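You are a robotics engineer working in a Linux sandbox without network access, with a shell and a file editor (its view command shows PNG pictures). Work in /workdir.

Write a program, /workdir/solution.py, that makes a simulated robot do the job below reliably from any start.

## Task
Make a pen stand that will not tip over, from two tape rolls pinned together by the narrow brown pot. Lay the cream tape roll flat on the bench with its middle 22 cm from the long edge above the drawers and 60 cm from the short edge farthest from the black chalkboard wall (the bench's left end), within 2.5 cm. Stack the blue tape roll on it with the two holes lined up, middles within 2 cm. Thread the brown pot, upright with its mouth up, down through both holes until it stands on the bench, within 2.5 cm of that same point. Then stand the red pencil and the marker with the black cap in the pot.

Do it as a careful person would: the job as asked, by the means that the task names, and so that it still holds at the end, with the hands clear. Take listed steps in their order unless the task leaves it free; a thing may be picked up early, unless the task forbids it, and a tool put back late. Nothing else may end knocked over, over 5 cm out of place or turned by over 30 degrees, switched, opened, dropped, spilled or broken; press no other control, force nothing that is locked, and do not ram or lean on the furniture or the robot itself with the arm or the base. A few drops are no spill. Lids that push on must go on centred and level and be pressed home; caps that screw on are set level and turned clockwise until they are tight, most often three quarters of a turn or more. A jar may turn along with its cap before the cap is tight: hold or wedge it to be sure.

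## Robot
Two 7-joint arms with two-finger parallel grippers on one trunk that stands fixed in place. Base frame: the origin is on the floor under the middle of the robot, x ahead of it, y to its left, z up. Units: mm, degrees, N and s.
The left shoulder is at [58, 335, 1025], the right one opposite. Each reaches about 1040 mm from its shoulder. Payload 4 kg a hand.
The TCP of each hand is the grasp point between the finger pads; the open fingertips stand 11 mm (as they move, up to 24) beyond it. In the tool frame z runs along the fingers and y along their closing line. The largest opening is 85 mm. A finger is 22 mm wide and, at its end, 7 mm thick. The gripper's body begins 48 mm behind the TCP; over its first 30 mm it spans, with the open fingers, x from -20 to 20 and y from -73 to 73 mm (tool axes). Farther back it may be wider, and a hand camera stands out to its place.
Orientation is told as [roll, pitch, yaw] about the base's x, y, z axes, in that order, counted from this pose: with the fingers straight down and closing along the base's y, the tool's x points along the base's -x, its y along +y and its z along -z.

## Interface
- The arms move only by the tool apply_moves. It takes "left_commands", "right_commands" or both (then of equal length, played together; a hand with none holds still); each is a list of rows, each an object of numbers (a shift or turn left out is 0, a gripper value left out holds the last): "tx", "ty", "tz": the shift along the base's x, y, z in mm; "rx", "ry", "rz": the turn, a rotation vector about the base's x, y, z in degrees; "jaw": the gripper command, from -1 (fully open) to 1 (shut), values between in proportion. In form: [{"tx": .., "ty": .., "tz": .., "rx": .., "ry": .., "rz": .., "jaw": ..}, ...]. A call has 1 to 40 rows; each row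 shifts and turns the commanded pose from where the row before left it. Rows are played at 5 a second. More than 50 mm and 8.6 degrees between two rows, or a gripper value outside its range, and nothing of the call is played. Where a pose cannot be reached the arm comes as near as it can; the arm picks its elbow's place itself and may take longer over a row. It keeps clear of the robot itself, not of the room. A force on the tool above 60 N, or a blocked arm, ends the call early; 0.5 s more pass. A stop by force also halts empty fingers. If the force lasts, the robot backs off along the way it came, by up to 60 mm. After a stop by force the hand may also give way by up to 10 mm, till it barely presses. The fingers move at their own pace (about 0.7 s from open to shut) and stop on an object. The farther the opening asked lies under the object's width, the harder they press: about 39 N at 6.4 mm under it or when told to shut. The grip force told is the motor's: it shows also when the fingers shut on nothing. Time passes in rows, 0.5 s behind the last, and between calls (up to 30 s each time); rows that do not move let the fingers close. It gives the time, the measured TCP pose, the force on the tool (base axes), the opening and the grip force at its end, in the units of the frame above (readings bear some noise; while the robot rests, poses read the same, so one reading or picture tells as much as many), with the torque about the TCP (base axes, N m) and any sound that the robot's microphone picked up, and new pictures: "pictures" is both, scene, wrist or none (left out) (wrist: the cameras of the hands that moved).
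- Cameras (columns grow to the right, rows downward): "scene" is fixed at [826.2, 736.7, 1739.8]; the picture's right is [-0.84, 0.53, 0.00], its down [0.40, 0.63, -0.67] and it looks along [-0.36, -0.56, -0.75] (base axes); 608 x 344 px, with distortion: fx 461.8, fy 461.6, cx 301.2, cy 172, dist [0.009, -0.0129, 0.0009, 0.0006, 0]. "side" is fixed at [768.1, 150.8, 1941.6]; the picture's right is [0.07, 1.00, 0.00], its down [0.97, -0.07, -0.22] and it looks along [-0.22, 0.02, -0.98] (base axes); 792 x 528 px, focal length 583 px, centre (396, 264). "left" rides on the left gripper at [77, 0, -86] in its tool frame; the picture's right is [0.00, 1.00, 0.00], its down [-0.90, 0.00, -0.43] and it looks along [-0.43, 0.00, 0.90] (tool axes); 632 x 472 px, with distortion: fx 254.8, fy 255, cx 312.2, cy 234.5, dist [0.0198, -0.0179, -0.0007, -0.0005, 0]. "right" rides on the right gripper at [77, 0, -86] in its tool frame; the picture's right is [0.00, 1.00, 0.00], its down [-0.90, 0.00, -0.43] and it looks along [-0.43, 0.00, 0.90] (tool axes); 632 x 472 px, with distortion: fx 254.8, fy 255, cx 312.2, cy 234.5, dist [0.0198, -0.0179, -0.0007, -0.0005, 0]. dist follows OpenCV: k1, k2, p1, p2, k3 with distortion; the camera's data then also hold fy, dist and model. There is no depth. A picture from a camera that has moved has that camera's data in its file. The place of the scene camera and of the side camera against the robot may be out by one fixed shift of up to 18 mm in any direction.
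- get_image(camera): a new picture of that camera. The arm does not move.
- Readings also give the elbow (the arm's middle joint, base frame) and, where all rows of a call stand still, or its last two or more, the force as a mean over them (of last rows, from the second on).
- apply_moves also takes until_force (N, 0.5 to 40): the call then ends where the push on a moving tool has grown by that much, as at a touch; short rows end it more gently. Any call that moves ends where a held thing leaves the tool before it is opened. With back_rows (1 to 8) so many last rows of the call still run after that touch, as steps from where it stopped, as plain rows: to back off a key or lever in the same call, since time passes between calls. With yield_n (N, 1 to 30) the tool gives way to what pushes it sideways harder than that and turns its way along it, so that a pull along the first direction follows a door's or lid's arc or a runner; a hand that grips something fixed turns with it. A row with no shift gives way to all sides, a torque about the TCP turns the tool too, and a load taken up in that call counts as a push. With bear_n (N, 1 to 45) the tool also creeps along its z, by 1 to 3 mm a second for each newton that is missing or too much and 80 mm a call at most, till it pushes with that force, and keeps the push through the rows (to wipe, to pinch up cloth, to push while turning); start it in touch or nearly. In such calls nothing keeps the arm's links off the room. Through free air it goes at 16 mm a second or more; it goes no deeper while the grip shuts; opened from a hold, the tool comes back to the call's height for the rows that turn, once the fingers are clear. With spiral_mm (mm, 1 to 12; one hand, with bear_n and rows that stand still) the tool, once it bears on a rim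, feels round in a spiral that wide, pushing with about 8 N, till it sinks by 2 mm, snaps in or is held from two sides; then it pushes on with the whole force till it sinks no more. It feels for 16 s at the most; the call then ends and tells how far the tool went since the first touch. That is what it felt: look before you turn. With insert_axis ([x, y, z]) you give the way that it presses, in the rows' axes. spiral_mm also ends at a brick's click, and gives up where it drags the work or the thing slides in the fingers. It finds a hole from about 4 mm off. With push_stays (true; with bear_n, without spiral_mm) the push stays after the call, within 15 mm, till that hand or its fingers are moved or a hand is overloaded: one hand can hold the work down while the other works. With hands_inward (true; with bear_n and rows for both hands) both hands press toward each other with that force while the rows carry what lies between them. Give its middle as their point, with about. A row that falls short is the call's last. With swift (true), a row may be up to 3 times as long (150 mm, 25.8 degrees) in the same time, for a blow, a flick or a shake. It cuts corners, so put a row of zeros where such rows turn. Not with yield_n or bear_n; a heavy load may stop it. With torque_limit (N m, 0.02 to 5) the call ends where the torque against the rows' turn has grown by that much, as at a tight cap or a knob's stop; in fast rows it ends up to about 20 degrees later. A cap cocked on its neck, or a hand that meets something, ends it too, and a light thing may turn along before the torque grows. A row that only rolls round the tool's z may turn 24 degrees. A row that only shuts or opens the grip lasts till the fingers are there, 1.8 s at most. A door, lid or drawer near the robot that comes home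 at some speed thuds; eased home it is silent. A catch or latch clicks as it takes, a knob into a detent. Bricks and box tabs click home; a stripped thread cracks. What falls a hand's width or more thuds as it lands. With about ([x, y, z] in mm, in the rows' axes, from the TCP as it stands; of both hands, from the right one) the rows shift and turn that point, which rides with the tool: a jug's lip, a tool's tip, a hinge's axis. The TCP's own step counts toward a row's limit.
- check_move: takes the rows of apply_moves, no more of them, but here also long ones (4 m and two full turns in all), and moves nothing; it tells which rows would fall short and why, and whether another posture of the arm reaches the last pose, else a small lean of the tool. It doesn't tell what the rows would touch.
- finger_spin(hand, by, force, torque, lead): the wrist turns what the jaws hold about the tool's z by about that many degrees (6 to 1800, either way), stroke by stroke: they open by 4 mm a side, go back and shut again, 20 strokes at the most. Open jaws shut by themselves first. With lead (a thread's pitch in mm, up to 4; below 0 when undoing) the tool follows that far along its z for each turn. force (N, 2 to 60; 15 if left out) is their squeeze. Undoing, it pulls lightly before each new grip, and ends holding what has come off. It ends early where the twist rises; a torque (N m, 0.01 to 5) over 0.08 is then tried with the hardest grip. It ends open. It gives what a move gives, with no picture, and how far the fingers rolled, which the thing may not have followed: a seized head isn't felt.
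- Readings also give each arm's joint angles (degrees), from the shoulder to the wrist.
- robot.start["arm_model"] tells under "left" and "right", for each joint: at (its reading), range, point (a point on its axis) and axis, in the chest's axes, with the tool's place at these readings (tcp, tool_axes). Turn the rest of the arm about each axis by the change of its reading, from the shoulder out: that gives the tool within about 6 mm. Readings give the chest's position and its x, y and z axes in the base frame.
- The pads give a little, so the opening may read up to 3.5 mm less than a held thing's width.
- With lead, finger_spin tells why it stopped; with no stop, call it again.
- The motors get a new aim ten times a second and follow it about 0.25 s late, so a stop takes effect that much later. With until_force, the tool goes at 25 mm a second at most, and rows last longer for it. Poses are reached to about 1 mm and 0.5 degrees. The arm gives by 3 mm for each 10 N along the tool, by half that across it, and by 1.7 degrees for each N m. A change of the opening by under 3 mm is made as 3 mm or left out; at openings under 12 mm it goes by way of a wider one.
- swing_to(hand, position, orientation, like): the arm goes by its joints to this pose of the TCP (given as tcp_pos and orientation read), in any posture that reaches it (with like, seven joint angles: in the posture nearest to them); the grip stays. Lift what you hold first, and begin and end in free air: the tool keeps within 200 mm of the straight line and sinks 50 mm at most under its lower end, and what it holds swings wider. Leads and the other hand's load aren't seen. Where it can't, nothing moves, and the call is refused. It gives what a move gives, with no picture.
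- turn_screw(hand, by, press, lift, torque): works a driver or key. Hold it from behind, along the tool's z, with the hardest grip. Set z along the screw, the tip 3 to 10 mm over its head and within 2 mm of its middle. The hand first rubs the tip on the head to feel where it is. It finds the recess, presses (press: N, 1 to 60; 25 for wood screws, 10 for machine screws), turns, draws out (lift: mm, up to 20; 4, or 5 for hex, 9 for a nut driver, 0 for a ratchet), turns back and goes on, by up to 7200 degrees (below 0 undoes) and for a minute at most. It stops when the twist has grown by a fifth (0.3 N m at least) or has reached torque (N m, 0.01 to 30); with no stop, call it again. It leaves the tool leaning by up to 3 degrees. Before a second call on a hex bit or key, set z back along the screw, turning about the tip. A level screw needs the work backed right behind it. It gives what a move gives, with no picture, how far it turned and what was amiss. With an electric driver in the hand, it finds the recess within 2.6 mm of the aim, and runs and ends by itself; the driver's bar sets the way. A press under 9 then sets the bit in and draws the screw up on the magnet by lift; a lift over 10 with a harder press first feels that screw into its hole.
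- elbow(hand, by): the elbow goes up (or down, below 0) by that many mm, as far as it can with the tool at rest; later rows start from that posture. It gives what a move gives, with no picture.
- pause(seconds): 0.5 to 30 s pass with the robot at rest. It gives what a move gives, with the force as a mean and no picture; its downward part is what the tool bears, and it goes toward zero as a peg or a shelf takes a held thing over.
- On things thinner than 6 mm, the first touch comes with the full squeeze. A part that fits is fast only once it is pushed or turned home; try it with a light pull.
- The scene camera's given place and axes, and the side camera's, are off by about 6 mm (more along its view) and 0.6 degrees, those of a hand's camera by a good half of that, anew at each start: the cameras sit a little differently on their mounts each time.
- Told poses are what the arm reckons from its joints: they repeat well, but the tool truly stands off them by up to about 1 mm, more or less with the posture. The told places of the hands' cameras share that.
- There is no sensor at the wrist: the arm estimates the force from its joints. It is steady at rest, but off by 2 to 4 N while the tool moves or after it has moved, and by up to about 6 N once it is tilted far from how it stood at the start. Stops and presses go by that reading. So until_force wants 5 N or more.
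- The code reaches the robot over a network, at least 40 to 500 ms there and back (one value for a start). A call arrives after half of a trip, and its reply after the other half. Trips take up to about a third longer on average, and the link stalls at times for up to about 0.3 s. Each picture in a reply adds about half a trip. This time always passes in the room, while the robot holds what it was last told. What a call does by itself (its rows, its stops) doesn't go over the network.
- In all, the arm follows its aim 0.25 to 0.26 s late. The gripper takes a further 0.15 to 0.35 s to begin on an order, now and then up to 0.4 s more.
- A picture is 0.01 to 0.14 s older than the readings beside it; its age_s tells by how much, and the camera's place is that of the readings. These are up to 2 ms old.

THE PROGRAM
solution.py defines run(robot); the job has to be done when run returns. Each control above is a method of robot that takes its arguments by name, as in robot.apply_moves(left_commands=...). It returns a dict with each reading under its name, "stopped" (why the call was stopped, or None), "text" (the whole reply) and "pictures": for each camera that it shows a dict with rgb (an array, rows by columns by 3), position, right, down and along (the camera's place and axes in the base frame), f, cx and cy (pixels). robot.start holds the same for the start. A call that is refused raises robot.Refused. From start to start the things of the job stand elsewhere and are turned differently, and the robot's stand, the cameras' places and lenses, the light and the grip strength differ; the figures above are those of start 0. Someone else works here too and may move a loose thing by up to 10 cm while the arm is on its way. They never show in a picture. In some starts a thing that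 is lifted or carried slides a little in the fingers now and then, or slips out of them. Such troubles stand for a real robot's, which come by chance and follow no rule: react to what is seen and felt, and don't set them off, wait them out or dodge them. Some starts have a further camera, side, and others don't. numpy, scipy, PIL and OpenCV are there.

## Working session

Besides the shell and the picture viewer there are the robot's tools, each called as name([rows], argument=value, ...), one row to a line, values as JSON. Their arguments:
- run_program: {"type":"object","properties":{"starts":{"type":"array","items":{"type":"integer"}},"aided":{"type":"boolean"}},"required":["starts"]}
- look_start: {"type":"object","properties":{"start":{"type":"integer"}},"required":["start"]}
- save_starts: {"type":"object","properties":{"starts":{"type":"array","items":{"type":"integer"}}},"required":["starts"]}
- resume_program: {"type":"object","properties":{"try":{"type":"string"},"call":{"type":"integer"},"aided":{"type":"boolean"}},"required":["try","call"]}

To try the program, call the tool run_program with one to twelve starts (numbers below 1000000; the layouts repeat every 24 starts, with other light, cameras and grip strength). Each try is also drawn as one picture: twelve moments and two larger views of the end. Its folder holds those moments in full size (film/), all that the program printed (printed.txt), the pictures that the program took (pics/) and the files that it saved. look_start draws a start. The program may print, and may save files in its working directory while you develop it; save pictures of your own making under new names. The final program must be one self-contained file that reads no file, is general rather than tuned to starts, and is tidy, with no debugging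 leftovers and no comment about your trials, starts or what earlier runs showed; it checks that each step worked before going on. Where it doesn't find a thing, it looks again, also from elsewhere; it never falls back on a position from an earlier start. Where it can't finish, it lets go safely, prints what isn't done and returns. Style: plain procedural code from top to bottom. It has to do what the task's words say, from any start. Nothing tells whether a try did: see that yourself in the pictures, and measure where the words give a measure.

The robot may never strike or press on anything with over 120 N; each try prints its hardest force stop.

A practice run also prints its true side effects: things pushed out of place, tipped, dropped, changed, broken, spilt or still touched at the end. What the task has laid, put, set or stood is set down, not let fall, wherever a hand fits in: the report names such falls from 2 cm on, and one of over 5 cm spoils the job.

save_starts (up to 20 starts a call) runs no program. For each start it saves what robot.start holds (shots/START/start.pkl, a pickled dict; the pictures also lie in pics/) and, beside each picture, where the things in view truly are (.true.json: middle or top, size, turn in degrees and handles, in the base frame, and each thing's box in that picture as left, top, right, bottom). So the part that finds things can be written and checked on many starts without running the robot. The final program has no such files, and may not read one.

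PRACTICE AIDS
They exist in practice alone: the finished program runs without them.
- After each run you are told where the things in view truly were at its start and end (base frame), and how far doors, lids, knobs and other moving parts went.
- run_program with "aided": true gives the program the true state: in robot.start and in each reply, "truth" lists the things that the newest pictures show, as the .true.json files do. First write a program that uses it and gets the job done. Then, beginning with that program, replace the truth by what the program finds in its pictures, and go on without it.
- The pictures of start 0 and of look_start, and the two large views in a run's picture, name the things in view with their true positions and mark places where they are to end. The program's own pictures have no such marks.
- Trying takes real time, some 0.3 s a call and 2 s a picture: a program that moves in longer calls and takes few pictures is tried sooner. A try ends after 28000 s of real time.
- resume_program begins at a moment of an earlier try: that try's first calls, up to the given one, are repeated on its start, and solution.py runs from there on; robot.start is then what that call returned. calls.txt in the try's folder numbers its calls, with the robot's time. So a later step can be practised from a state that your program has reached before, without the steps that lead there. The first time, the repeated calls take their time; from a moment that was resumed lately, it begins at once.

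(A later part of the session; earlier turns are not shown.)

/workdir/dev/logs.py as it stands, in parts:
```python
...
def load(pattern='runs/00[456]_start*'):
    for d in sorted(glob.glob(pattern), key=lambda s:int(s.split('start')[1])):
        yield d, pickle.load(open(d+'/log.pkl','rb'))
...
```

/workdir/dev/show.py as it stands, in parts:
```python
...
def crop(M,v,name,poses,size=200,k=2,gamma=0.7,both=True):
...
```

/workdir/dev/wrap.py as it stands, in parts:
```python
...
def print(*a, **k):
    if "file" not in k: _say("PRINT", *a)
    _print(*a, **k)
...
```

View /workdir/runs/028_start3605/film.png

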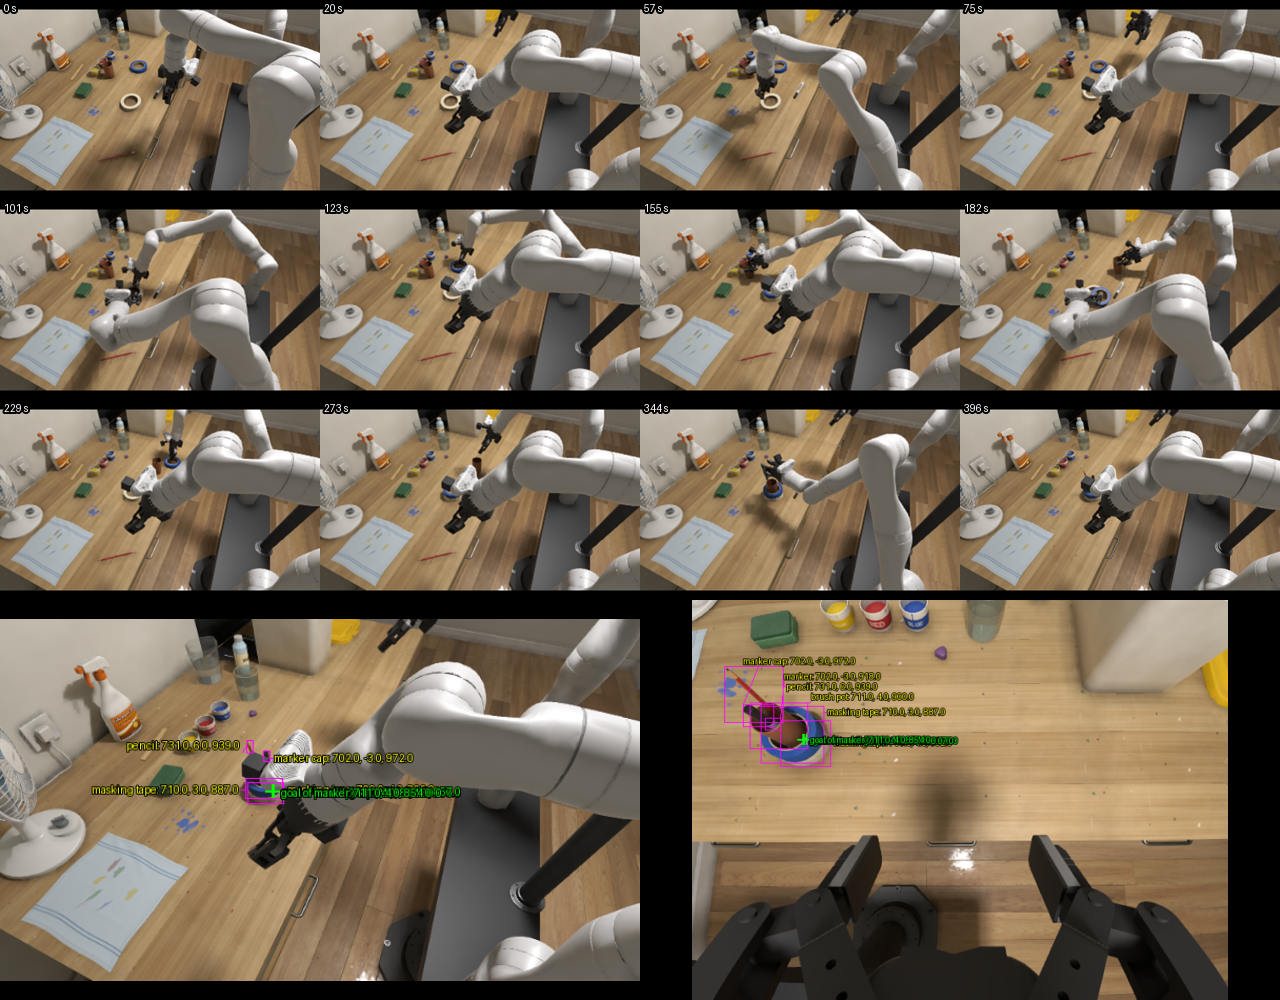

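run_program(starts=[3612,3613,3614,3615,3616,3617,3618,3619,3620,3621,3622,3623])

```text
start 3612: the program ran to its end; ended at 246 s after 127 calls; force stops 0; side effects: none; picture: runs/029_start3612/film.png
truly, at the start (base frame, mm): masking tape middle [677.0, 13.0, 862.0], turned -158.0 degrees; packing bench top [862.0, -370.0, 850.0], turned -90.0 degrees; masking tape middle [767.0, -213.0, 862.0], turned -176.0 degrees; brush pot middle [847.0, -46.0, 900.0], turned 167.0 degrees; pencil middle [500.0, 85.0, 854.0], turned 13.0 degrees; brush pot top [847.0, -46.0, 854.0], turned 167.0 degrees; marker middle [532.0, -136.0, 858.0], turned -90.0 degrees; marker cap middle [532.0, -82.0, 858.0], turned -90.0 degrees
truly, at the end (base frame, mm): masking tape middle [661.0, -49.0, 862.0], turned -156.0 degrees; packing bench top [862.0, -370.0, 850.0], turned -90.0 degrees; masking tape middle [661.0, -47.0, 887.0], turned -178.0 degrees; brush pot middle [661.0, -48.0, 900.0], turned 163.0 degrees; pencil middle [681.0, -52.0, 939.0], turned -19.0 degrees; brush pot top [661.0, -48.0, 854.0], turned 163.0 degrees; marker middle [655.0, -54.0, 918.0], turned 30.0 degrees; marker cap middle [655.0, -54.0, 972.0], turned 30.0 degrees
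truly, parts that move: left bench drawer slides from 0 (shut) to 360 (open) mm: 0 at the start, 0 to 0 on the way, 0 at the end; desk fan speed dial turns from 0 (shut) to 120 (open) degrees: 0 at the start, 0 to 0 on the way, 0 at the end; middle bench drawer slides from 0 (shut) to 360 (open) mm: 0 at the start, 0 to 0 on the way, 0 at the end
The pen stand is built and both pens stand in it.

start 3613: the program ran to its end; ended at 250 s after 127 calls; force stops 0; side effects: none; picture: runs/029_start3613/film.png
truly, at the start (base frame, mm): masking tape middle [738.0, 72.0, 862.0], turned 116.0 degrees; packing bench top [862.0, -320.0, 850.0], turned -90.0 degrees; masking tape middle [694.0, -182.0, 862.0], turned -92.0 degrees; brush pot middle [868.0, -112.0, 900.0], turned -15.0 degrees; pencil middle [474.0, 278.0, 854.0], turned -94.0 degrees; brush pot top [868.0, -112.0, 854.0], turned -15.0 degrees; marker middle [532.0, -86.0, 858.0], turned -90.0 degrees; marker cap middle [532.0, -32.0, 858.0], turned -90.0 degrees
truly, at the end (base frame, mm): masking tape middle [663.0, 2.0, 862.0], turned 116.0 degrees; packing bench top [862.0, -320.0, 850.0], turned -90.0 degrees; masking tape middle [665.0, 1.0, 887.0], turned -92.0 degrees; brush pot middle [665.0, 1.0, 900.0], turned -15.0 degrees; pencil middle [686.0, 0.0, 939.0], turned 180.0 degrees; brush pot top [665.0, 1.0, 854.0], turned -15.0 degrees; marker middle [652.0, 0.0, 918.0], turned 30.0 degrees; marker cap middle [652.0, 0.0, 972.0], turned 30.0 degrees
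truly, parts that move: left bench drawer slides from 0 (shut) to 360 (open) mm: 0 at the start, 0 to 0 on the way, 0 at the end; desk fan speed dial turns from 0 (shut) to 120 (open) degrees: 0 at the start, 0 to 0 on the way, 0 at the end; middle bench drawer slides from 0 (shut) to 360 (open) mm: 0 at the start, 0 to 0 on the way, 0 at the end
The pen stand is built and both pens stand in it.

start 3614: the program ran to its end; ended at 301 s after 128 calls; force stops 0; side effects: none; picture: runs/029_start3614/film.png
truly, at the start (base frame, mm): masking tape middle [766.0, 29.0, 862.0], turned 35.0 degrees; packing bench top [912.0, -370.0, 850.0], turned -90.0 degrees; masking tape middle [837.0, -264.0, 862.0], turned 11.0 degrees; brush pot middle [911.0, -133.0, 900.0], turned -87.0 degrees; pencil middle [539.0, 270.0, 854.0], turned -75.0 degrees; brush pot top [911.0, -133.0, 854.0], turned -87.0 degrees; marker middle [582.0, -136.0, 858.0], turned -90.0 degrees; marker cap middle [582.0, -82.0, 858.0], turned -90.0 degrees
truly, at the end (base frame, mm): masking tape middle [710.0, -47.0, 862.0], turned 32.0 degrees; packing bench top [912.0, -370.0, 850.0], turned -90.0 degrees; masking tape middle [711.0, -48.0, 887.0], turned 10.0 degrees; brush pot middle [709.0, -46.0, 900.0], turned -87.0 degrees; pencil middle [724.0, -45.0, 932.0], turned -171.0 degrees; brush pot top [709.0, -46.0, 854.0], turned -87.0 degrees; marker middle [704.0, -33.0, 918.0], turned 15.0 degrees; marker cap middle [704.0, -33.0, 972.0], turned 15.0 degrees
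truly, parts that move: left bench drawer slides from 0 (shut) to 360 (open) mm: 0 at the start, 0 to 0 on the way, 0 at the end; desk fan speed dial turns from 0 (shut) to 120 (open) degrees: 0 at the start, 0 to 0 on the way, 0 at the end; middle bench drawer slides from 0 (shut) to 360 (open) mm: 0 at the start, 0 to 0 on the way, 0 at the end
The pen stand is built and both pens stand in it.

start 3615: the program ran to its end; ended at 310 s after 136 calls; force stops 0; side effects: none; picture: runs/029_start3615/film.png
truly, at the start (base frame, mm): masking tape middle [727.0, 166.0, 862.0], turned -86.0 degrees; packing bench top [862.0, -320.0, 850.0], turned -90.0 degrees; masking tape middle [709.0, -161.0, 862.0], turned -167.0 degrees; brush pot middle [843.0, -23.0, 900.0], turned -63.0 degrees; pencil middle [512.0, 162.0, 854.0], turned -135.0 degrees; brush pot top [843.0, -23.0, 854.0], turned -63.0 degrees; marker middle [533.0, -86.0, 858.0], turned -90.0 degrees; marker cap middle [533.0, -32.0, 858.0], turned -90.0 degrees
truly, at the end (base frame, mm): masking tape middle [662.0, 6.0, 862.0], turned -85.0 degrees; packing bench top [862.0, -320.0, 850.0], turned -90.0 degrees; masking tape middle [664.0, 5.0, 887.0], turned -167.0 degrees; brush pot middle [665.0, 5.0, 900.0], turned -63.0 degrees; pencil middle [685.0, 1.0, 938.0], turned 154.0 degrees; brush pot top [665.0, 5.0, 854.0], turned -63.0 degrees; marker middle [652.0, 2.0, 918.0], turned 16.0 degrees; marker cap middle [652.0, 2.0, 972.0], turned 16.0 degrees
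truly, parts that move: left bench drawer slides from 0 (shut) to 360 (open) mm: 0 at the start, 0 to 0 on the way, 0 at the end; desk fan speed dial turns from 0 (shut) to 120 (open) degrees: 0 at the start, 0 to 0 on the way, 0 at the end; middle bench drawer slides from 0 (shut) to 360 (open) mm: 0 at the start, 0 to 0 on the way, 0 at the end
Setback: the cream roll has moved
The pen stand is built and both pens stand in it.

start 3616: the program ran to its end; ended at 234 s after 125 calls; force stops 0; side effects: none; picture: runs/029_start3616/film.png
truly, at the start (base frame, mm): masking tape middle [722.0, 207.0, 862.0], turned 3.0 degrees; packing bench top [912.0, -320.0, 850.0], turned -90.0 degrees; masking tape middle [711.0, -138.0, 862.0], turned -106.0 degrees; brush pot middle [841.0, -37.0, 900.0], turned -46.0 degrees; pencil middle [588.0, 196.0, 854.0], turned 97.0 degrees; brush pot top [841.0, -37.0, 854.0], turned -46.0 degrees; marker middle [582.0, -86.0, 858.0], turned -90.0 degrees; marker cap middle [582.0, -32.0, 858.0], turned -90.0 degrees
truly, at the end (base frame, mm): masking tape middle [713.0, 0.0, 862.0], turned 4.0 degrees; packing bench top [912.0, -320.0, 850.0], turned -90.0 degrees; masking tape middle [715.0, -1.0, 887.0], turned -107.0 degrees; brush pot middle [714.0, -1.0, 900.0], turned -46.0 degrees; pencil middle [734.0, -2.0, 938.0], turned 2.0 degrees; brush pot top [714.0, -1.0, 854.0], turned -46.0 degrees; marker middle [703.0, 7.0, 918.0], turned 30.0 degrees; marker cap middle [703.0, 7.0, 972.0], turned 30.0 degrees
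truly, parts that move: left bench drawer slides from 0 (shut) to 360 (open) mm: 0 at the start, 0 to 0 on the way, 0 at the end; desk fan speed dial turns from 0 (shut) to 120 (open) degrees: 0 at the start, 0 to 0 on the way, 0 at the end; middle bench drawer slides from 0 (shut) to 360 (open) mm: 0 at the start, 0 to 0 on the way, 0 at the end
The pen stand is built and both pens stand in it.

start 3617: the program ran to its end; ended at 252 s after 134 calls; force stops 0; side effects: none; picture: runs/029_start3617/film.png
truly, at the start (base frame, mm): masking tape middle [704.0, 71.0, 862.0], turned 75.0 degrees; packing bench top [862.0, -320.0, 850.0], turned -90.0 degrees; masking tape middle [666.0, -215.0, 862.0], turned -76.0 degrees; brush pot middle [790.0, -122.0, 900.0], turned 61.0 degrees; pencil middle [504.0, 191.0, 854.0], turned -87.0 degrees; brush pot top [790.0, -122.0, 854.0], turned 61.0 degrees; marker middle [533.0, -86.0, 858.0], turned -90.0 degrees; marker cap middle [533.0, -32.0, 858.0], turned -90.0 degrees
truly, at the end (base frame, mm): masking tape middle [663.0, 0.0, 862.0], turned 71.0 degrees; packing bench top [862.0, -320.0, 850.0], turned -90.0 degrees; masking tape middle [665.0, -1.0, 887.0], turned -75.0 degrees; brush pot middle [664.0, -1.0, 900.0], turned 61.0 degrees; pencil middle [685.0, -2.0, 939.0], turned 168.0 degrees; brush pot top [664.0, -1.0, 854.0], turned 61.0 degrees; marker middle [652.0, 3.0, 918.0], turned 30.0 degrees; marker cap middle [652.0, 3.0, 972.0], turned 30.0 degrees
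truly, parts that move: left bench drawer slides from 0 (shut) to 360 (open) mm: 0 at the start, 0 to 0 on the way, 0 at the end; desk fan speed dial turns from 0 (shut) to 120 (open) degrees: 0 at the start, 0 to 0 on the way, 0 at the end; middle bench drawer slides from 0 (shut) to 360 (open) mm: 0 at the start, 0 to 0 on the way, 0 at the end
Setback: the cream roll has moved
The pen stand is built and both pens stand in it.

start 3618: the program ran to its end; ended at 257 s after 135 calls; force stops 0; side effects: none; picture: runs/029_start3618/film.png
truly, at the start (base frame, mm): masking tape middle [721.0, 121.0, 862.0], turned -5.0 degrees; packing bench top [912.0, -320.0, 850.0], turned -90.0 degrees; masking tape middle [679.0, -146.0, 862.0], turned 84.0 degrees; brush pot middle [839.0, -119.0, 900.0], turned 75.0 degrees; pencil middle [530.0, 252.0, 854.0], turned -115.0 degrees; brush pot top [839.0, -119.0, 854.0], turned 75.0 degrees; marker middle [582.0, -86.0, 858.0], turned -90.0 degrees; marker cap middle [582.0, -32.0, 858.0], turned -90.0 degrees
truly, at the end (base frame, mm): masking tape middle [713.0, 1.0, 862.0], turned -4.0 degrees; packing bench top [912.0, -320.0, 850.0], turned -90.0 degrees; masking tape middle [715.0, 0.0, 887.0], turned 84.0 degrees; brush pot middle [716.0, 0.0, 900.0], turned 75.0 degrees; pencil middle [736.0, -2.0, 939.0], turned -176.0 degrees; brush pot top [716.0, 0.0, 854.0], turned 75.0 degrees; marker middle [708.0, 4.0, 918.0], turned 14.0 degrees
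truly, parts that move: middle bench drawer slides from 0 (shut) to 360 (open) mm: 0 at the start, 0 to 0 on the way, 0 at the end; left bench drawer slides from 0 (shut) to 360 (open) mm: 0 at the start, 0 to 0 on the way, 0 at the end; desk fan speed dial turns from 0 (shut) to 120 (open) degrees: 0 at the start, 0 to 0 on the way, 0 at the end
Setback: the red pencil has moved
The pen stand is built and both pens stand in it.

start 3619: the program ran to its end; ended at 253 s after 131 calls; force stops 0; side effects: none; picture: runs/029_start3619/film.png
truly, at the start (base frame, mm): masking tape middle [811.0, 255.0, 862.0], turned 175.0 degrees; packing bench top [912.0, -270.0, 850.0], turned -90.0 degrees; masking tape middle [823.0, -166.0, 862.0], turned 106.0 degrees; brush pot middle [932.0, -13.0, 900.0], turned -84.0 degrees; pencil middle [506.0, -39.0, 854.0], turned -99.0 degrees; brush pot top [932.0, -13.0, 854.0], turned -84.0 degrees; marker middle [583.0, -36.0, 858.0], turned -90.0 degrees; marker cap middle [583.0, 18.0, 858.0], turned -90.0 degrees
truly, at the end (base frame, mm): masking tape middle [711.0, 52.0, 862.0], turned 176.0 degrees; packing bench top [912.0, -270.0, 850.0], turned -90.0 degrees; masking tape middle [713.0, 52.0, 887.0], turned 104.0 degrees; brush pot middle [712.0, 54.0, 900.0], turned -84.0 degrees; pencil middle [732.0, 57.0, 939.0], turned 17.0 degrees; brush pot top [712.0, 54.0, 854.0], turned -84.0 degrees; marker middle [703.0, 56.0, 918.0], turned -30.0 degrees; marker cap middle [703.0, 56.0, 972.0], turned -30.0 degrees
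truly, parts that move: left bench drawer slides from 0 (shut) to 360 (open) mm: 0 at the start, 0 to 0 on the way, 0 at the end; desk fan speed dial turns from 0 (shut) to 120 (open) degrees: 0 at the start, 0 to 0 on the way, 0 at the end; desk fan vanes turns from 0 (shut) to 180 (open) degrees: 0 at the start, 0 to 0 on the way, 0 at the end; middle bench drawer slides from 0 (shut) to 360 (open) mm: 0 at the start, 0 to 0 on the way, 0 at the end; spray bottle trigger turns from 0 (shut) to 20 (open) degrees: -0 at the start, -0 to -0 on the way, -0 at the end
The pen stand is built and both pens stand in it.

start 3620: the program ran to its end; ended at 266 s after 129 calls; force stops 0; side effects: none; picture: runs/029_start3620/film.png
truly, at the start (base frame, mm): masking tape middle [618.0, 173.0, 862.0], turned 69.0 degrees; packing bench top [812.0, -270.0, 850.0], turned -90.0 degrees; masking tape middle [636.0, -103.0, 862.0], turned 1.0 degrees; brush pot middle [737.0, 16.0, 900.0], turned -169.0 degrees; pencil middle [523.0, 402.0, 854.0], turned 153.0 degrees; brush pot top [737.0, 16.0, 854.0], turned -169.0 degrees; marker middle [482.0, -36.0, 858.0], turned -90.0 degrees; marker cap middle [483.0, 18.0, 858.0], turned -90.0 degrees
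truly, at the end (base frame, mm): masking tape middle [612.0, 51.0, 862.0], turned 69.0 degrees; packing bench top [812.0, -270.0, 850.0], turned -90.0 degrees; masking tape middle [613.0, 51.0, 887.0], turned 3.0 degrees; brush pot middle [613.0, 52.0, 900.0], turned -169.0 degrees; pencil middle [634.0, 55.0, 939.0], turned 23.0 degrees; brush pot top [613.0, 52.0, 854.0], turned -169.0 degrees; marker middle [608.0, 64.0, 918.0], turned 30.0 degrees; marker cap middle [608.0, 64.0, 972.0], turned 30.0 degrees
truly, parts that move: desk fan speed dial turns from 0 (shut) to 120 (open) degrees: 0 at the start, 0 to 0 on the way, 0 at the end; left bench drawer slides from 0 (shut) to 360 (open) mm: 0 at the start, 0 to 0 on the way, 0 at the end
The pen stand is built and both pens stand in it.

start 3621: the program ran to its end; ended at 348 s after 193 calls; force stops 0; side effects: none; picture: runs/029_start3621/film.png
truly, at the start (base frame, mm): masking tape middle [640.0, 100.0, 862.0], turned -76.0 degrees; packing bench top [812.0, -270.0, 850.0], turned -90.0 degrees; masking tape middle [583.0, -127.0, 862.0], turned -95.0 degrees; brush pot middle [822.0, -60.0, 900.0], turned 141.0 degrees; pencil middle [420.0, 164.0, 854.0], turned -86.0 degrees; brush pot top [822.0, -60.0, 854.0], turned 141.0 degrees; marker middle [482.0, -36.0, 858.0], turned -90.0 degrees; marker cap middle [483.0, 18.0, 858.0], turned -90.0 degrees; left bench drawer middle [599.0, 277.0, 730.0], slid to 0.0 (shut 0.0, open 360.0); middle bench drawer middle [599.0, -270.0, 730.0], slid to 0.0 (shut 0.0, open 360.0)
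truly, at the end (base frame, mm): masking tape middle [614.0, 52.0, 862.0], turned -76.0 degrees; packing bench top [812.0, -270.0, 850.0], turned -90.0 degrees; masking tape middle [615.0, 52.0, 887.0], turned -102.0 degrees; brush pot middle [614.0, 53.0, 900.0], turned 144.0 degrees; pencil middle [634.0, 49.0, 939.0], turned 166.0 degrees; brush pot top [614.0, 53.0, 854.0], turned 144.0 degrees; marker middle [602.0, 62.0, 918.0], turned 15.0 degrees; marker cap middle [602.0, 62.0, 972.0], turned 15.0 degrees
truly, parts that move: left bench drawer slides from 0 (shut) to 360 (open) mm: 0 at the start, 0 to 0 on the way, 0 at the end; middle bench drawer slides from 0 (shut) to 360 (open) mm: 0 at the start, 0 to 0 on the way, 0 at the end; desk fan speed dial turns from 0 (shut) to 120 (open) degrees: 0 at the start, 0 to 0 on the way, 0 at the end
Setback: the blue roll is not where it was
The pen stand is built and both pens stand in it.

start 3622: the program ran to its end; ended at 283 s after 126 calls; force stops 0; side effects: none; picture: runs/029_start3622/film.png
truly, at the start (base frame, mm): masking tape middle [717.0, 100.0, 862.0], turned -147.0 degrees; packing bench top [912.0, -270.0, 850.0], turned -90.0 degrees; masking tape middle [724.0, -139.0, 862.0], turned -58.0 degrees; brush pot middle [874.0, -48.0, 900.0], turned 158.0 degrees; pencil middle [567.0, 150.0, 854.0], turned 111.0 degrees; brush pot top [874.0, -48.0, 854.0], turned 158.0 degrees; marker middle [583.0, -36.0, 858.0], turned -90.0 degrees; marker cap middle [583.0, 18.0, 858.0], turned -90.0 degrees
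truly, at the end (base frame, mm): masking tape middle [712.0, 53.0, 862.0], turned -147.0 degrees; packing bench top [912.0, -270.0, 850.0], turned -90.0 degrees; masking tape middle [715.0, 54.0, 887.0], turned -59.0 degrees; brush pot middle [715.0, 54.0, 900.0], turned 158.0 degrees; pencil middle [735.0, 56.0, 939.0], turned 12.0 degrees; brush pot top [715.0, 54.0, 854.0], turned 158.0 degrees; marker middle [704.0, 54.0, 918.0], turned -30.0 degrees; marker cap middle [704.0, 54.0, 972.0], turned -30.0 degrees
truly, parts that move: left bench drawer slides from 0 (shut) to 360 (open) mm: 0 at the start, 0 to 0 on the way, 0 at the end; middle bench drawer slides from 0 (shut) to 360 (open) mm: 0 at the start, 0 to 0 on the way, 0 at the end
The pen stand is built and both pens stand in it.

start 3623: the program ran to its end; ended at 287 s after 135 calls; force stops 0; side effects: none; picture: runs/029_start3623/film.png
truly, at the start (base frame, mm): masking tape middle [764.0, 200.0, 862.0], turned -97.0 degrees; packing bench top [912.0, -320.0, 850.0], turned -90.0 degrees; masking tape middle [728.0, -195.0, 862.0], turned -32.0 degrees; brush pot middle [869.0, -40.0, 900.0], turned -130.0 degrees; pencil middle [590.0, 192.0, 854.0], turned -103.0 degrees; brush pot top [869.0, -40.0, 854.0], turned -130.0 degrees; marker middle [583.0, -86.0, 858.0], turned -90.0 degrees; marker cap middle [583.0, -32.0, 858.0], turned -90.0 degrees; left bench drawer middle [699.0, 227.0, 730.0], slid to 0.0 (shut 0.0, open 360.0)
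truly, at the end (base frame, mm): masking tape middle [712.0, 3.0, 862.0], turned -98.0 degrees; packing bench top [912.0, -320.0, 850.0], turned -90.0 degrees; masking tape middle [713.0, 4.0, 887.0], turned -33.0 degrees; brush pot middle [714.0, 4.0, 900.0], turned -130.0 degrees; pencil middle [734.0, 5.0, 939.0], turned -174.0 degrees; brush pot top [714.0, 4.0, 854.0], turned -130.0 degrees; marker middle [701.0, 4.0, 918.0], turned 30.0 degrees; marker cap middle [701.0, 4.0, 972.0], turned 30.0 degrees
truly, parts that move: left bench drawer slides from 0 (shut) to 360 (open) mm: 0 at the start, 0 to 0 on the way, 0 at the end; desk fan speed dial turns from 0 (shut) to 120 (open) degrees: 0 at the start, 0 to 0 on the way, 0 at the end; desk fan vanes turns from 0 (shut) to 180 (open) degrees: 0 at the start, 0 to 0 on the way, 0 at the end; middle bench drawer slides from 0 (shut) to 360 (open) mm: 0 at the start, 0 to 0 on the way, 0 at the end
Setback: the red pencil has moved
The pen stand is built and both pens stand in it.
```

```bash
cd /workdir && python3 - <<'E'
from PIL import Image
import glob
def last(d,n):
    fs=sorted(glob.glob(f"runs/{d}/pics/*.png")); return fs[-n:]
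o=Image.new("RGB",(1600,1000))
for r,d in enumerate(["029_start3614","029_start3618"]):
    fs=last(d,4); print(fs)
    f=Image.open(f"runs/{d}/film.png"); print(f.size)
    for c,fn in enumerate(fs):
        im=Image.open(fn)
        if c<2: im=im.crop((166,86,466,461)).resize((400,500),Image.BICUBIC)
        elif 'left' in fn: im=im.crop((400,100,600,350)).resize((400,500),Image.BICUBIC)
        else: im=im.crop((30,100,230,350)).resize((400,500),Image.BICUBIC)
        o.paste(im,(c*400,r*500))
o.save("/tmp/b.png")
E
```

```text
['runs/029_start3614/pics/145_left.png', 'runs/029_start3614/pics/146_right.png', 'runs/029_start3614/pics/157_left.png', 'runs/029_start3614/pics/158_right.png']
(1280, 1000)
['runs/029_start3618/pics/151_left.png', 'runs/029_start3618/pics/152_right.png', 'runs/029_start3618/pics/162_left.png', 'runs/029_start3618/pics/163_right.png']
(1280, 1000)
```

View /tmp/b.png

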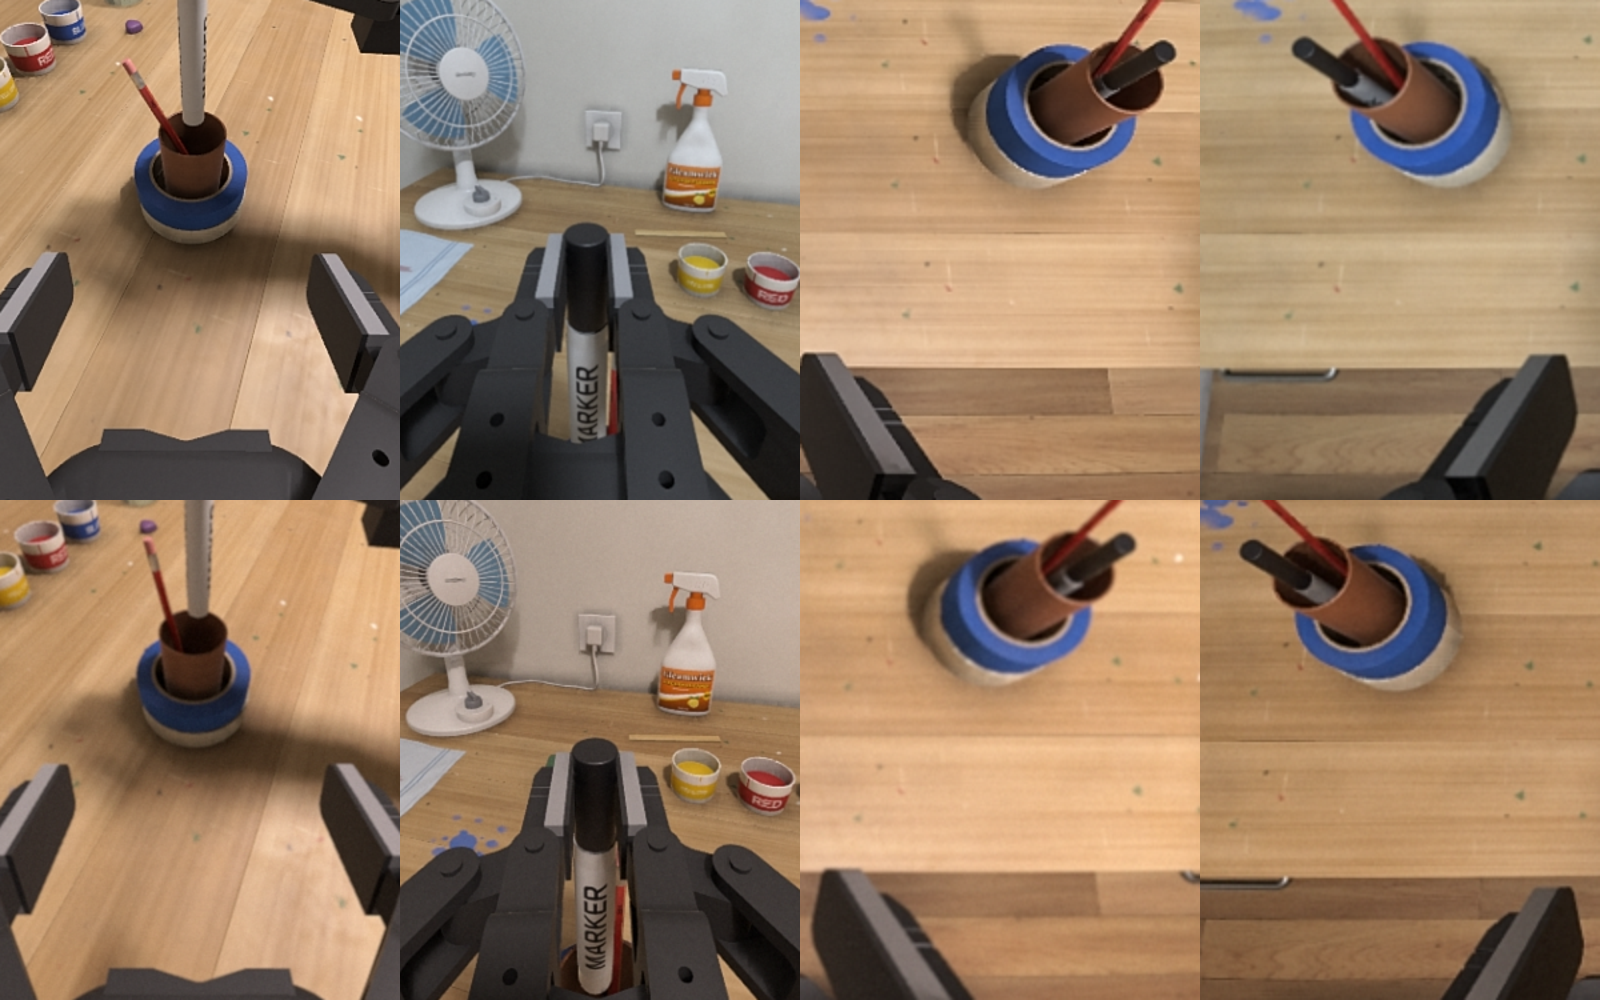

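```bash
cd /workdir && for d in runs/020_* runs/023_* runs/024_* runs/027_*; do python3 - "$d" <<'E'
import sys,re
L=open(sys.argv[1]+'/dbg.txt').read().split('\n')
i=[k for k,l in enumerate(L) if 'GRASP red pencil' in l][-1]
j=[k for k,l in enumerate(L) if 'GRASP marker' in l and k>i][0]
t=[l.split('touch')[1].split()[0] for l in L[i:j] if 'touch' in l]
p=[l for l in L if 'locate red pencil' in l][-1]
print(sys.argv[1][5:],t,p.split('pencil')[1])
E
done; sed -n 85,112p runs/029_start3614/calls.txt | tr '\n' ';'; echo; sed -n 92,118p runs/029_start3618/calls.txt | tr '\n' ';'; ls runs/029_start3614/pics/*.png | tail -14 | tr '\n' ' '
```

```text
020_start100 ['-1.5', '1.2']  0.73 [686.1 57.1 940.1] [0.19 0.10 0.98] 
020_start101 ['-1.5', '1.3']  0.80 [736.8 -2.3 941.0] [0.17 0.03 0.98] 
020_start102 ['-1.2', '1.4']  0.83 [729.3 -52.2 941.1] [0.26 -0.10 0.96] 
020_start103 ['-2.2', '-9.0']  0.79 [688.5 -5.7 933.9] [0.19 0.04 0.98] 
020_start104 ['-1.1', '1.7']  0.78 [687.0 -3.3 937.7] [0.19 0.02 0.98] 
020_start105 ['-1.8', '-7.1']  0.77 [631.6 -4.0 932.2] [0.20 0.05 0.98] 
020_start106 ['-1.2', '-9.4']  0.79 [682.3 -46.3 930.4] [0.27 0.06 0.96] 
020_start107 ['-1.4', '2.7']  0.79 [732.6 51.3 941.5] [0.20 -0.03 0.98] 
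020_start96 ['-1.3', '-6.1']  0.76 [738.3 46.3 933.9] [0.13 0.00 0.99] 
020_start97 ['-1.2', '4.1']  0.76 [633.3 7.9 939.2] [0.20 -0.02 0.98] 
020_start98 ['-1.1', '2.1']  0.77 [680.7 49.8 942.5] [0.21 0.03 0.98] 
020_start99 ['-1.7', '-8.0']  0.76 [634.9 1.7 932.7] [0.19 0.04 0.98] 
023_start108 ['-1.7', '4.1']  0.77 [682.3 -41.1 941.8] [0.19 -0.00 0.98] 
023_start109 ['-1.7', '4.0']  0.82 [687.7 -12.3 942.1] [0.17 -0.10 0.98] 
023_start110 ['-1.5', '-7.1']  0.80 [736.6 -46.1 932.9] [0.19 0.03 0.98] 
023_start111 ['-1.3', '-4.8']  0.79 [689.3 -1.0 933.0] [0.16 0.02 0.99] 
023_start112 ['-1.9', '1.9']  0.80 [739.8 -2.0 941.4] [0.18 0.09 0.98] 
023_start113 ['-1.4', '-7.5']  0.78 [682.4 5.6 933.3] [0.18 0.06 0.98] 
023_start114 ['-1.7', '-6.0']  0.80 [730.6 -2.4 933.4] [0.20 -0.02 0.98] 
023_start115 ['-1.1', '3.1']  0.79 [736.0 51.6 941.3] [0.22 -0.01 0.98] 
023_start116 ['-1.4', '2.4']  0.77 [636.7 47.4 941.1] [0.22 -0.04 0.97] 
023_start117 ['-1.4', '-6.7']  0.79 [634.2 52.8 930.1] [0.23 -0.07 0.97] 
023_start118 ['-1.4', '2.0']  0.81 [729.0 52.9 940.0] [0.22 0.04 0.97] 
023_start119 ['-1.4', '-4.6']  0.78 [738.2 4.5 933.1] [0.17 -0.01 0.99] 
024_start1200 ['-1.4', '-5.8']  0.73 [740.0 46.2 933.7] [0.14 0.02 0.99] 
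024_start1201 ['-1.8', '3.1']  0.81 [632.7 2.3 939.6] [0.23 -0.07 0.97] 
024_start1202 ['-1.3', '0.9']  0.74 [689.6 55.3 939.6] [0.17 0.08 0.98] 
024_start1203 ['-1.8', '-6.7']  0.77 [639.5 2.7 932.6] [0.18 -0.02 0.98] 
024_start1204 ['-1.0', '4.7']  0.76 [691.7 46.7 941.3] [0.14 0.02 0.99] 
024_start1205 ['-1.8', '0.6']  0.79 [734.6 -4.5 940.7] [0.19 0.00 0.98] 
024_start1206 ['-1.5', '-8.8']  0.80 [734.3 -49.0 930.8] [0.22 0.10 0.97] 
024_start1207 ['-0.1', '-6.3']  0.74 [685.4 2.8 933.1] [0.17 -0.01 0.99] 
024_start1208 ['-1.9', '3.5']  0.80 [688.9 -4.3 939.3] [0.19 -0.06 0.98] 
024_start1209 ['-1.7', '-5.7']  0.77 [632.4 -1.5 932.7] [0.21 0.03 0.98] 
024_start1210 ['-1.0', '-8.9']  0.75 [681.3 -52.1 930.0] [0.21 0.08 0.97] 
024_start1211 ['-2.2', '2.8']  0.77 [729.4 46.8 942.2] [0.20 -0.08 0.98] 
027_start2403 ['-1.6', '-7.0']  0.79 [639.0 -1.1 933.3] [0.19 -0.03 0.98] 
027_start2409 ['-1.5', '-8.2']  0.78 [636.9 -4.1 931.1] [0.22 0.02 0.97] 
027_start2413 ['-1.1', '-8.8']  0.78 [677.8 -1.8 930.5] [0.22 0.05 0.98] 
027_start2419 ['-1.7', '2.5']  0.75 [739.4 46.6 941.4] [0.18 -0.01 0.98] 
85 196.8 s get_image;86 198.1 s apply_moves;87 200.1 s apply_moves;88 202.3 s apply_moves;89 203.5 s apply_moves;90 203.9 s get_image;91 205.8 s apply_moves;92 214.2 s apply_moves;93 218.1 s apply_moves;94 218.5 s get_image;95 219.0 s get_image;96 220.5 s apply_moves;97 226.1 s apply_moves;98 229.1 s apply_moves;99 230.8 s apply_moves;100 232.7 s apply_moves;101 236.4 s apply_moves;102 240.9 s apply_moves;103 241.3 s get_image;104 242.0 s get_image;105 249.3 s apply_moves;106 249.8 s get_image;107 251.8 s apply_moves;108 252.2 s get_image;109 253.5 s apply_moves;110 255.5 s apply_moves;111 257.7 s apply_moves;112 258.8 s apply_moves;
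92 170.7 s get_image;93 171.5 s apply_moves;94 174.0 s apply_moves;95 176.0 s apply_moves;96 176.8 s apply_moves;97 176.9 s get_image;98 178.4 s apply_moves;99 185.3 s apply_moves;100 188.9 s apply_moves;101 189.0 s get_image;102 189.1 s get_image;103 190.2 s apply_moves;104 196.3 s apply_moves;105 198.9 s apply_moves;106 200.1 s apply_moves;107 202.4 s apply_moves;108 205.8 s apply_moves;109 210.2 s apply_moves;110 210.3 s get_image;111 210.5 s get_image;112 216.4 s apply_moves;113 216.5 s get_image;114 218.2 s apply_moves;115 218.2 s get_image;116 219.2 s apply_moves;117 220.9 s apply_moves;118 223.0 s apply_moves;runs/029_start3614/pics/106_left.png runs/029_start3614/pics/108_left.png runs/029_start3614/pics/113_left.png runs/029_start3614/pics/119_left.png runs/029_start3614/pics/120_right.png runs/029_start3614/pics/129_left.png runs/029_start3614/pics/130_right.png runs/029_start3614/pics/133_right.png runs/029_start3614/pics/135_right.png runs/029_start3614/pics/140_right.png runs/029_start3614/pics/145_left.png runs/029_start3614/pics/146_right.png runs/029_start3614/pics/157_left.png runs/029_start3614/pics/158_right.png 
```

```bash
cd /workdir && python3 - <<'E'
from PIL import Image
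import json,numpy as np
d="runs/029_start3614/pics/"
o=Image.new("RGB",(1600,1000))
for c,n in enumerate(["120_right","129_left","130_right","135_right","140_right","145_left","157_left","158_right"]):
    j=json.load(open(d+n+".json")); im=Image.open(d+n+".png")
    p=np.array([712,-46,960.])-j['position']; z=p@j['along']; f=j.get('f',j.get('fx',255))
    u=316+f*(p@j['right'])/z; v=236+f*(p@j['down'])/z; s=f*100/z
    o.paste(im.crop((int(u-s),int(v-1.25*s),int(u+s),int(v+1.25*s))).resize((400,500),Image.BICUBIC),((c%4)*400,(c//4)*500))
o.save("/tmp/b.png")
E
```

```text
(no output)
```

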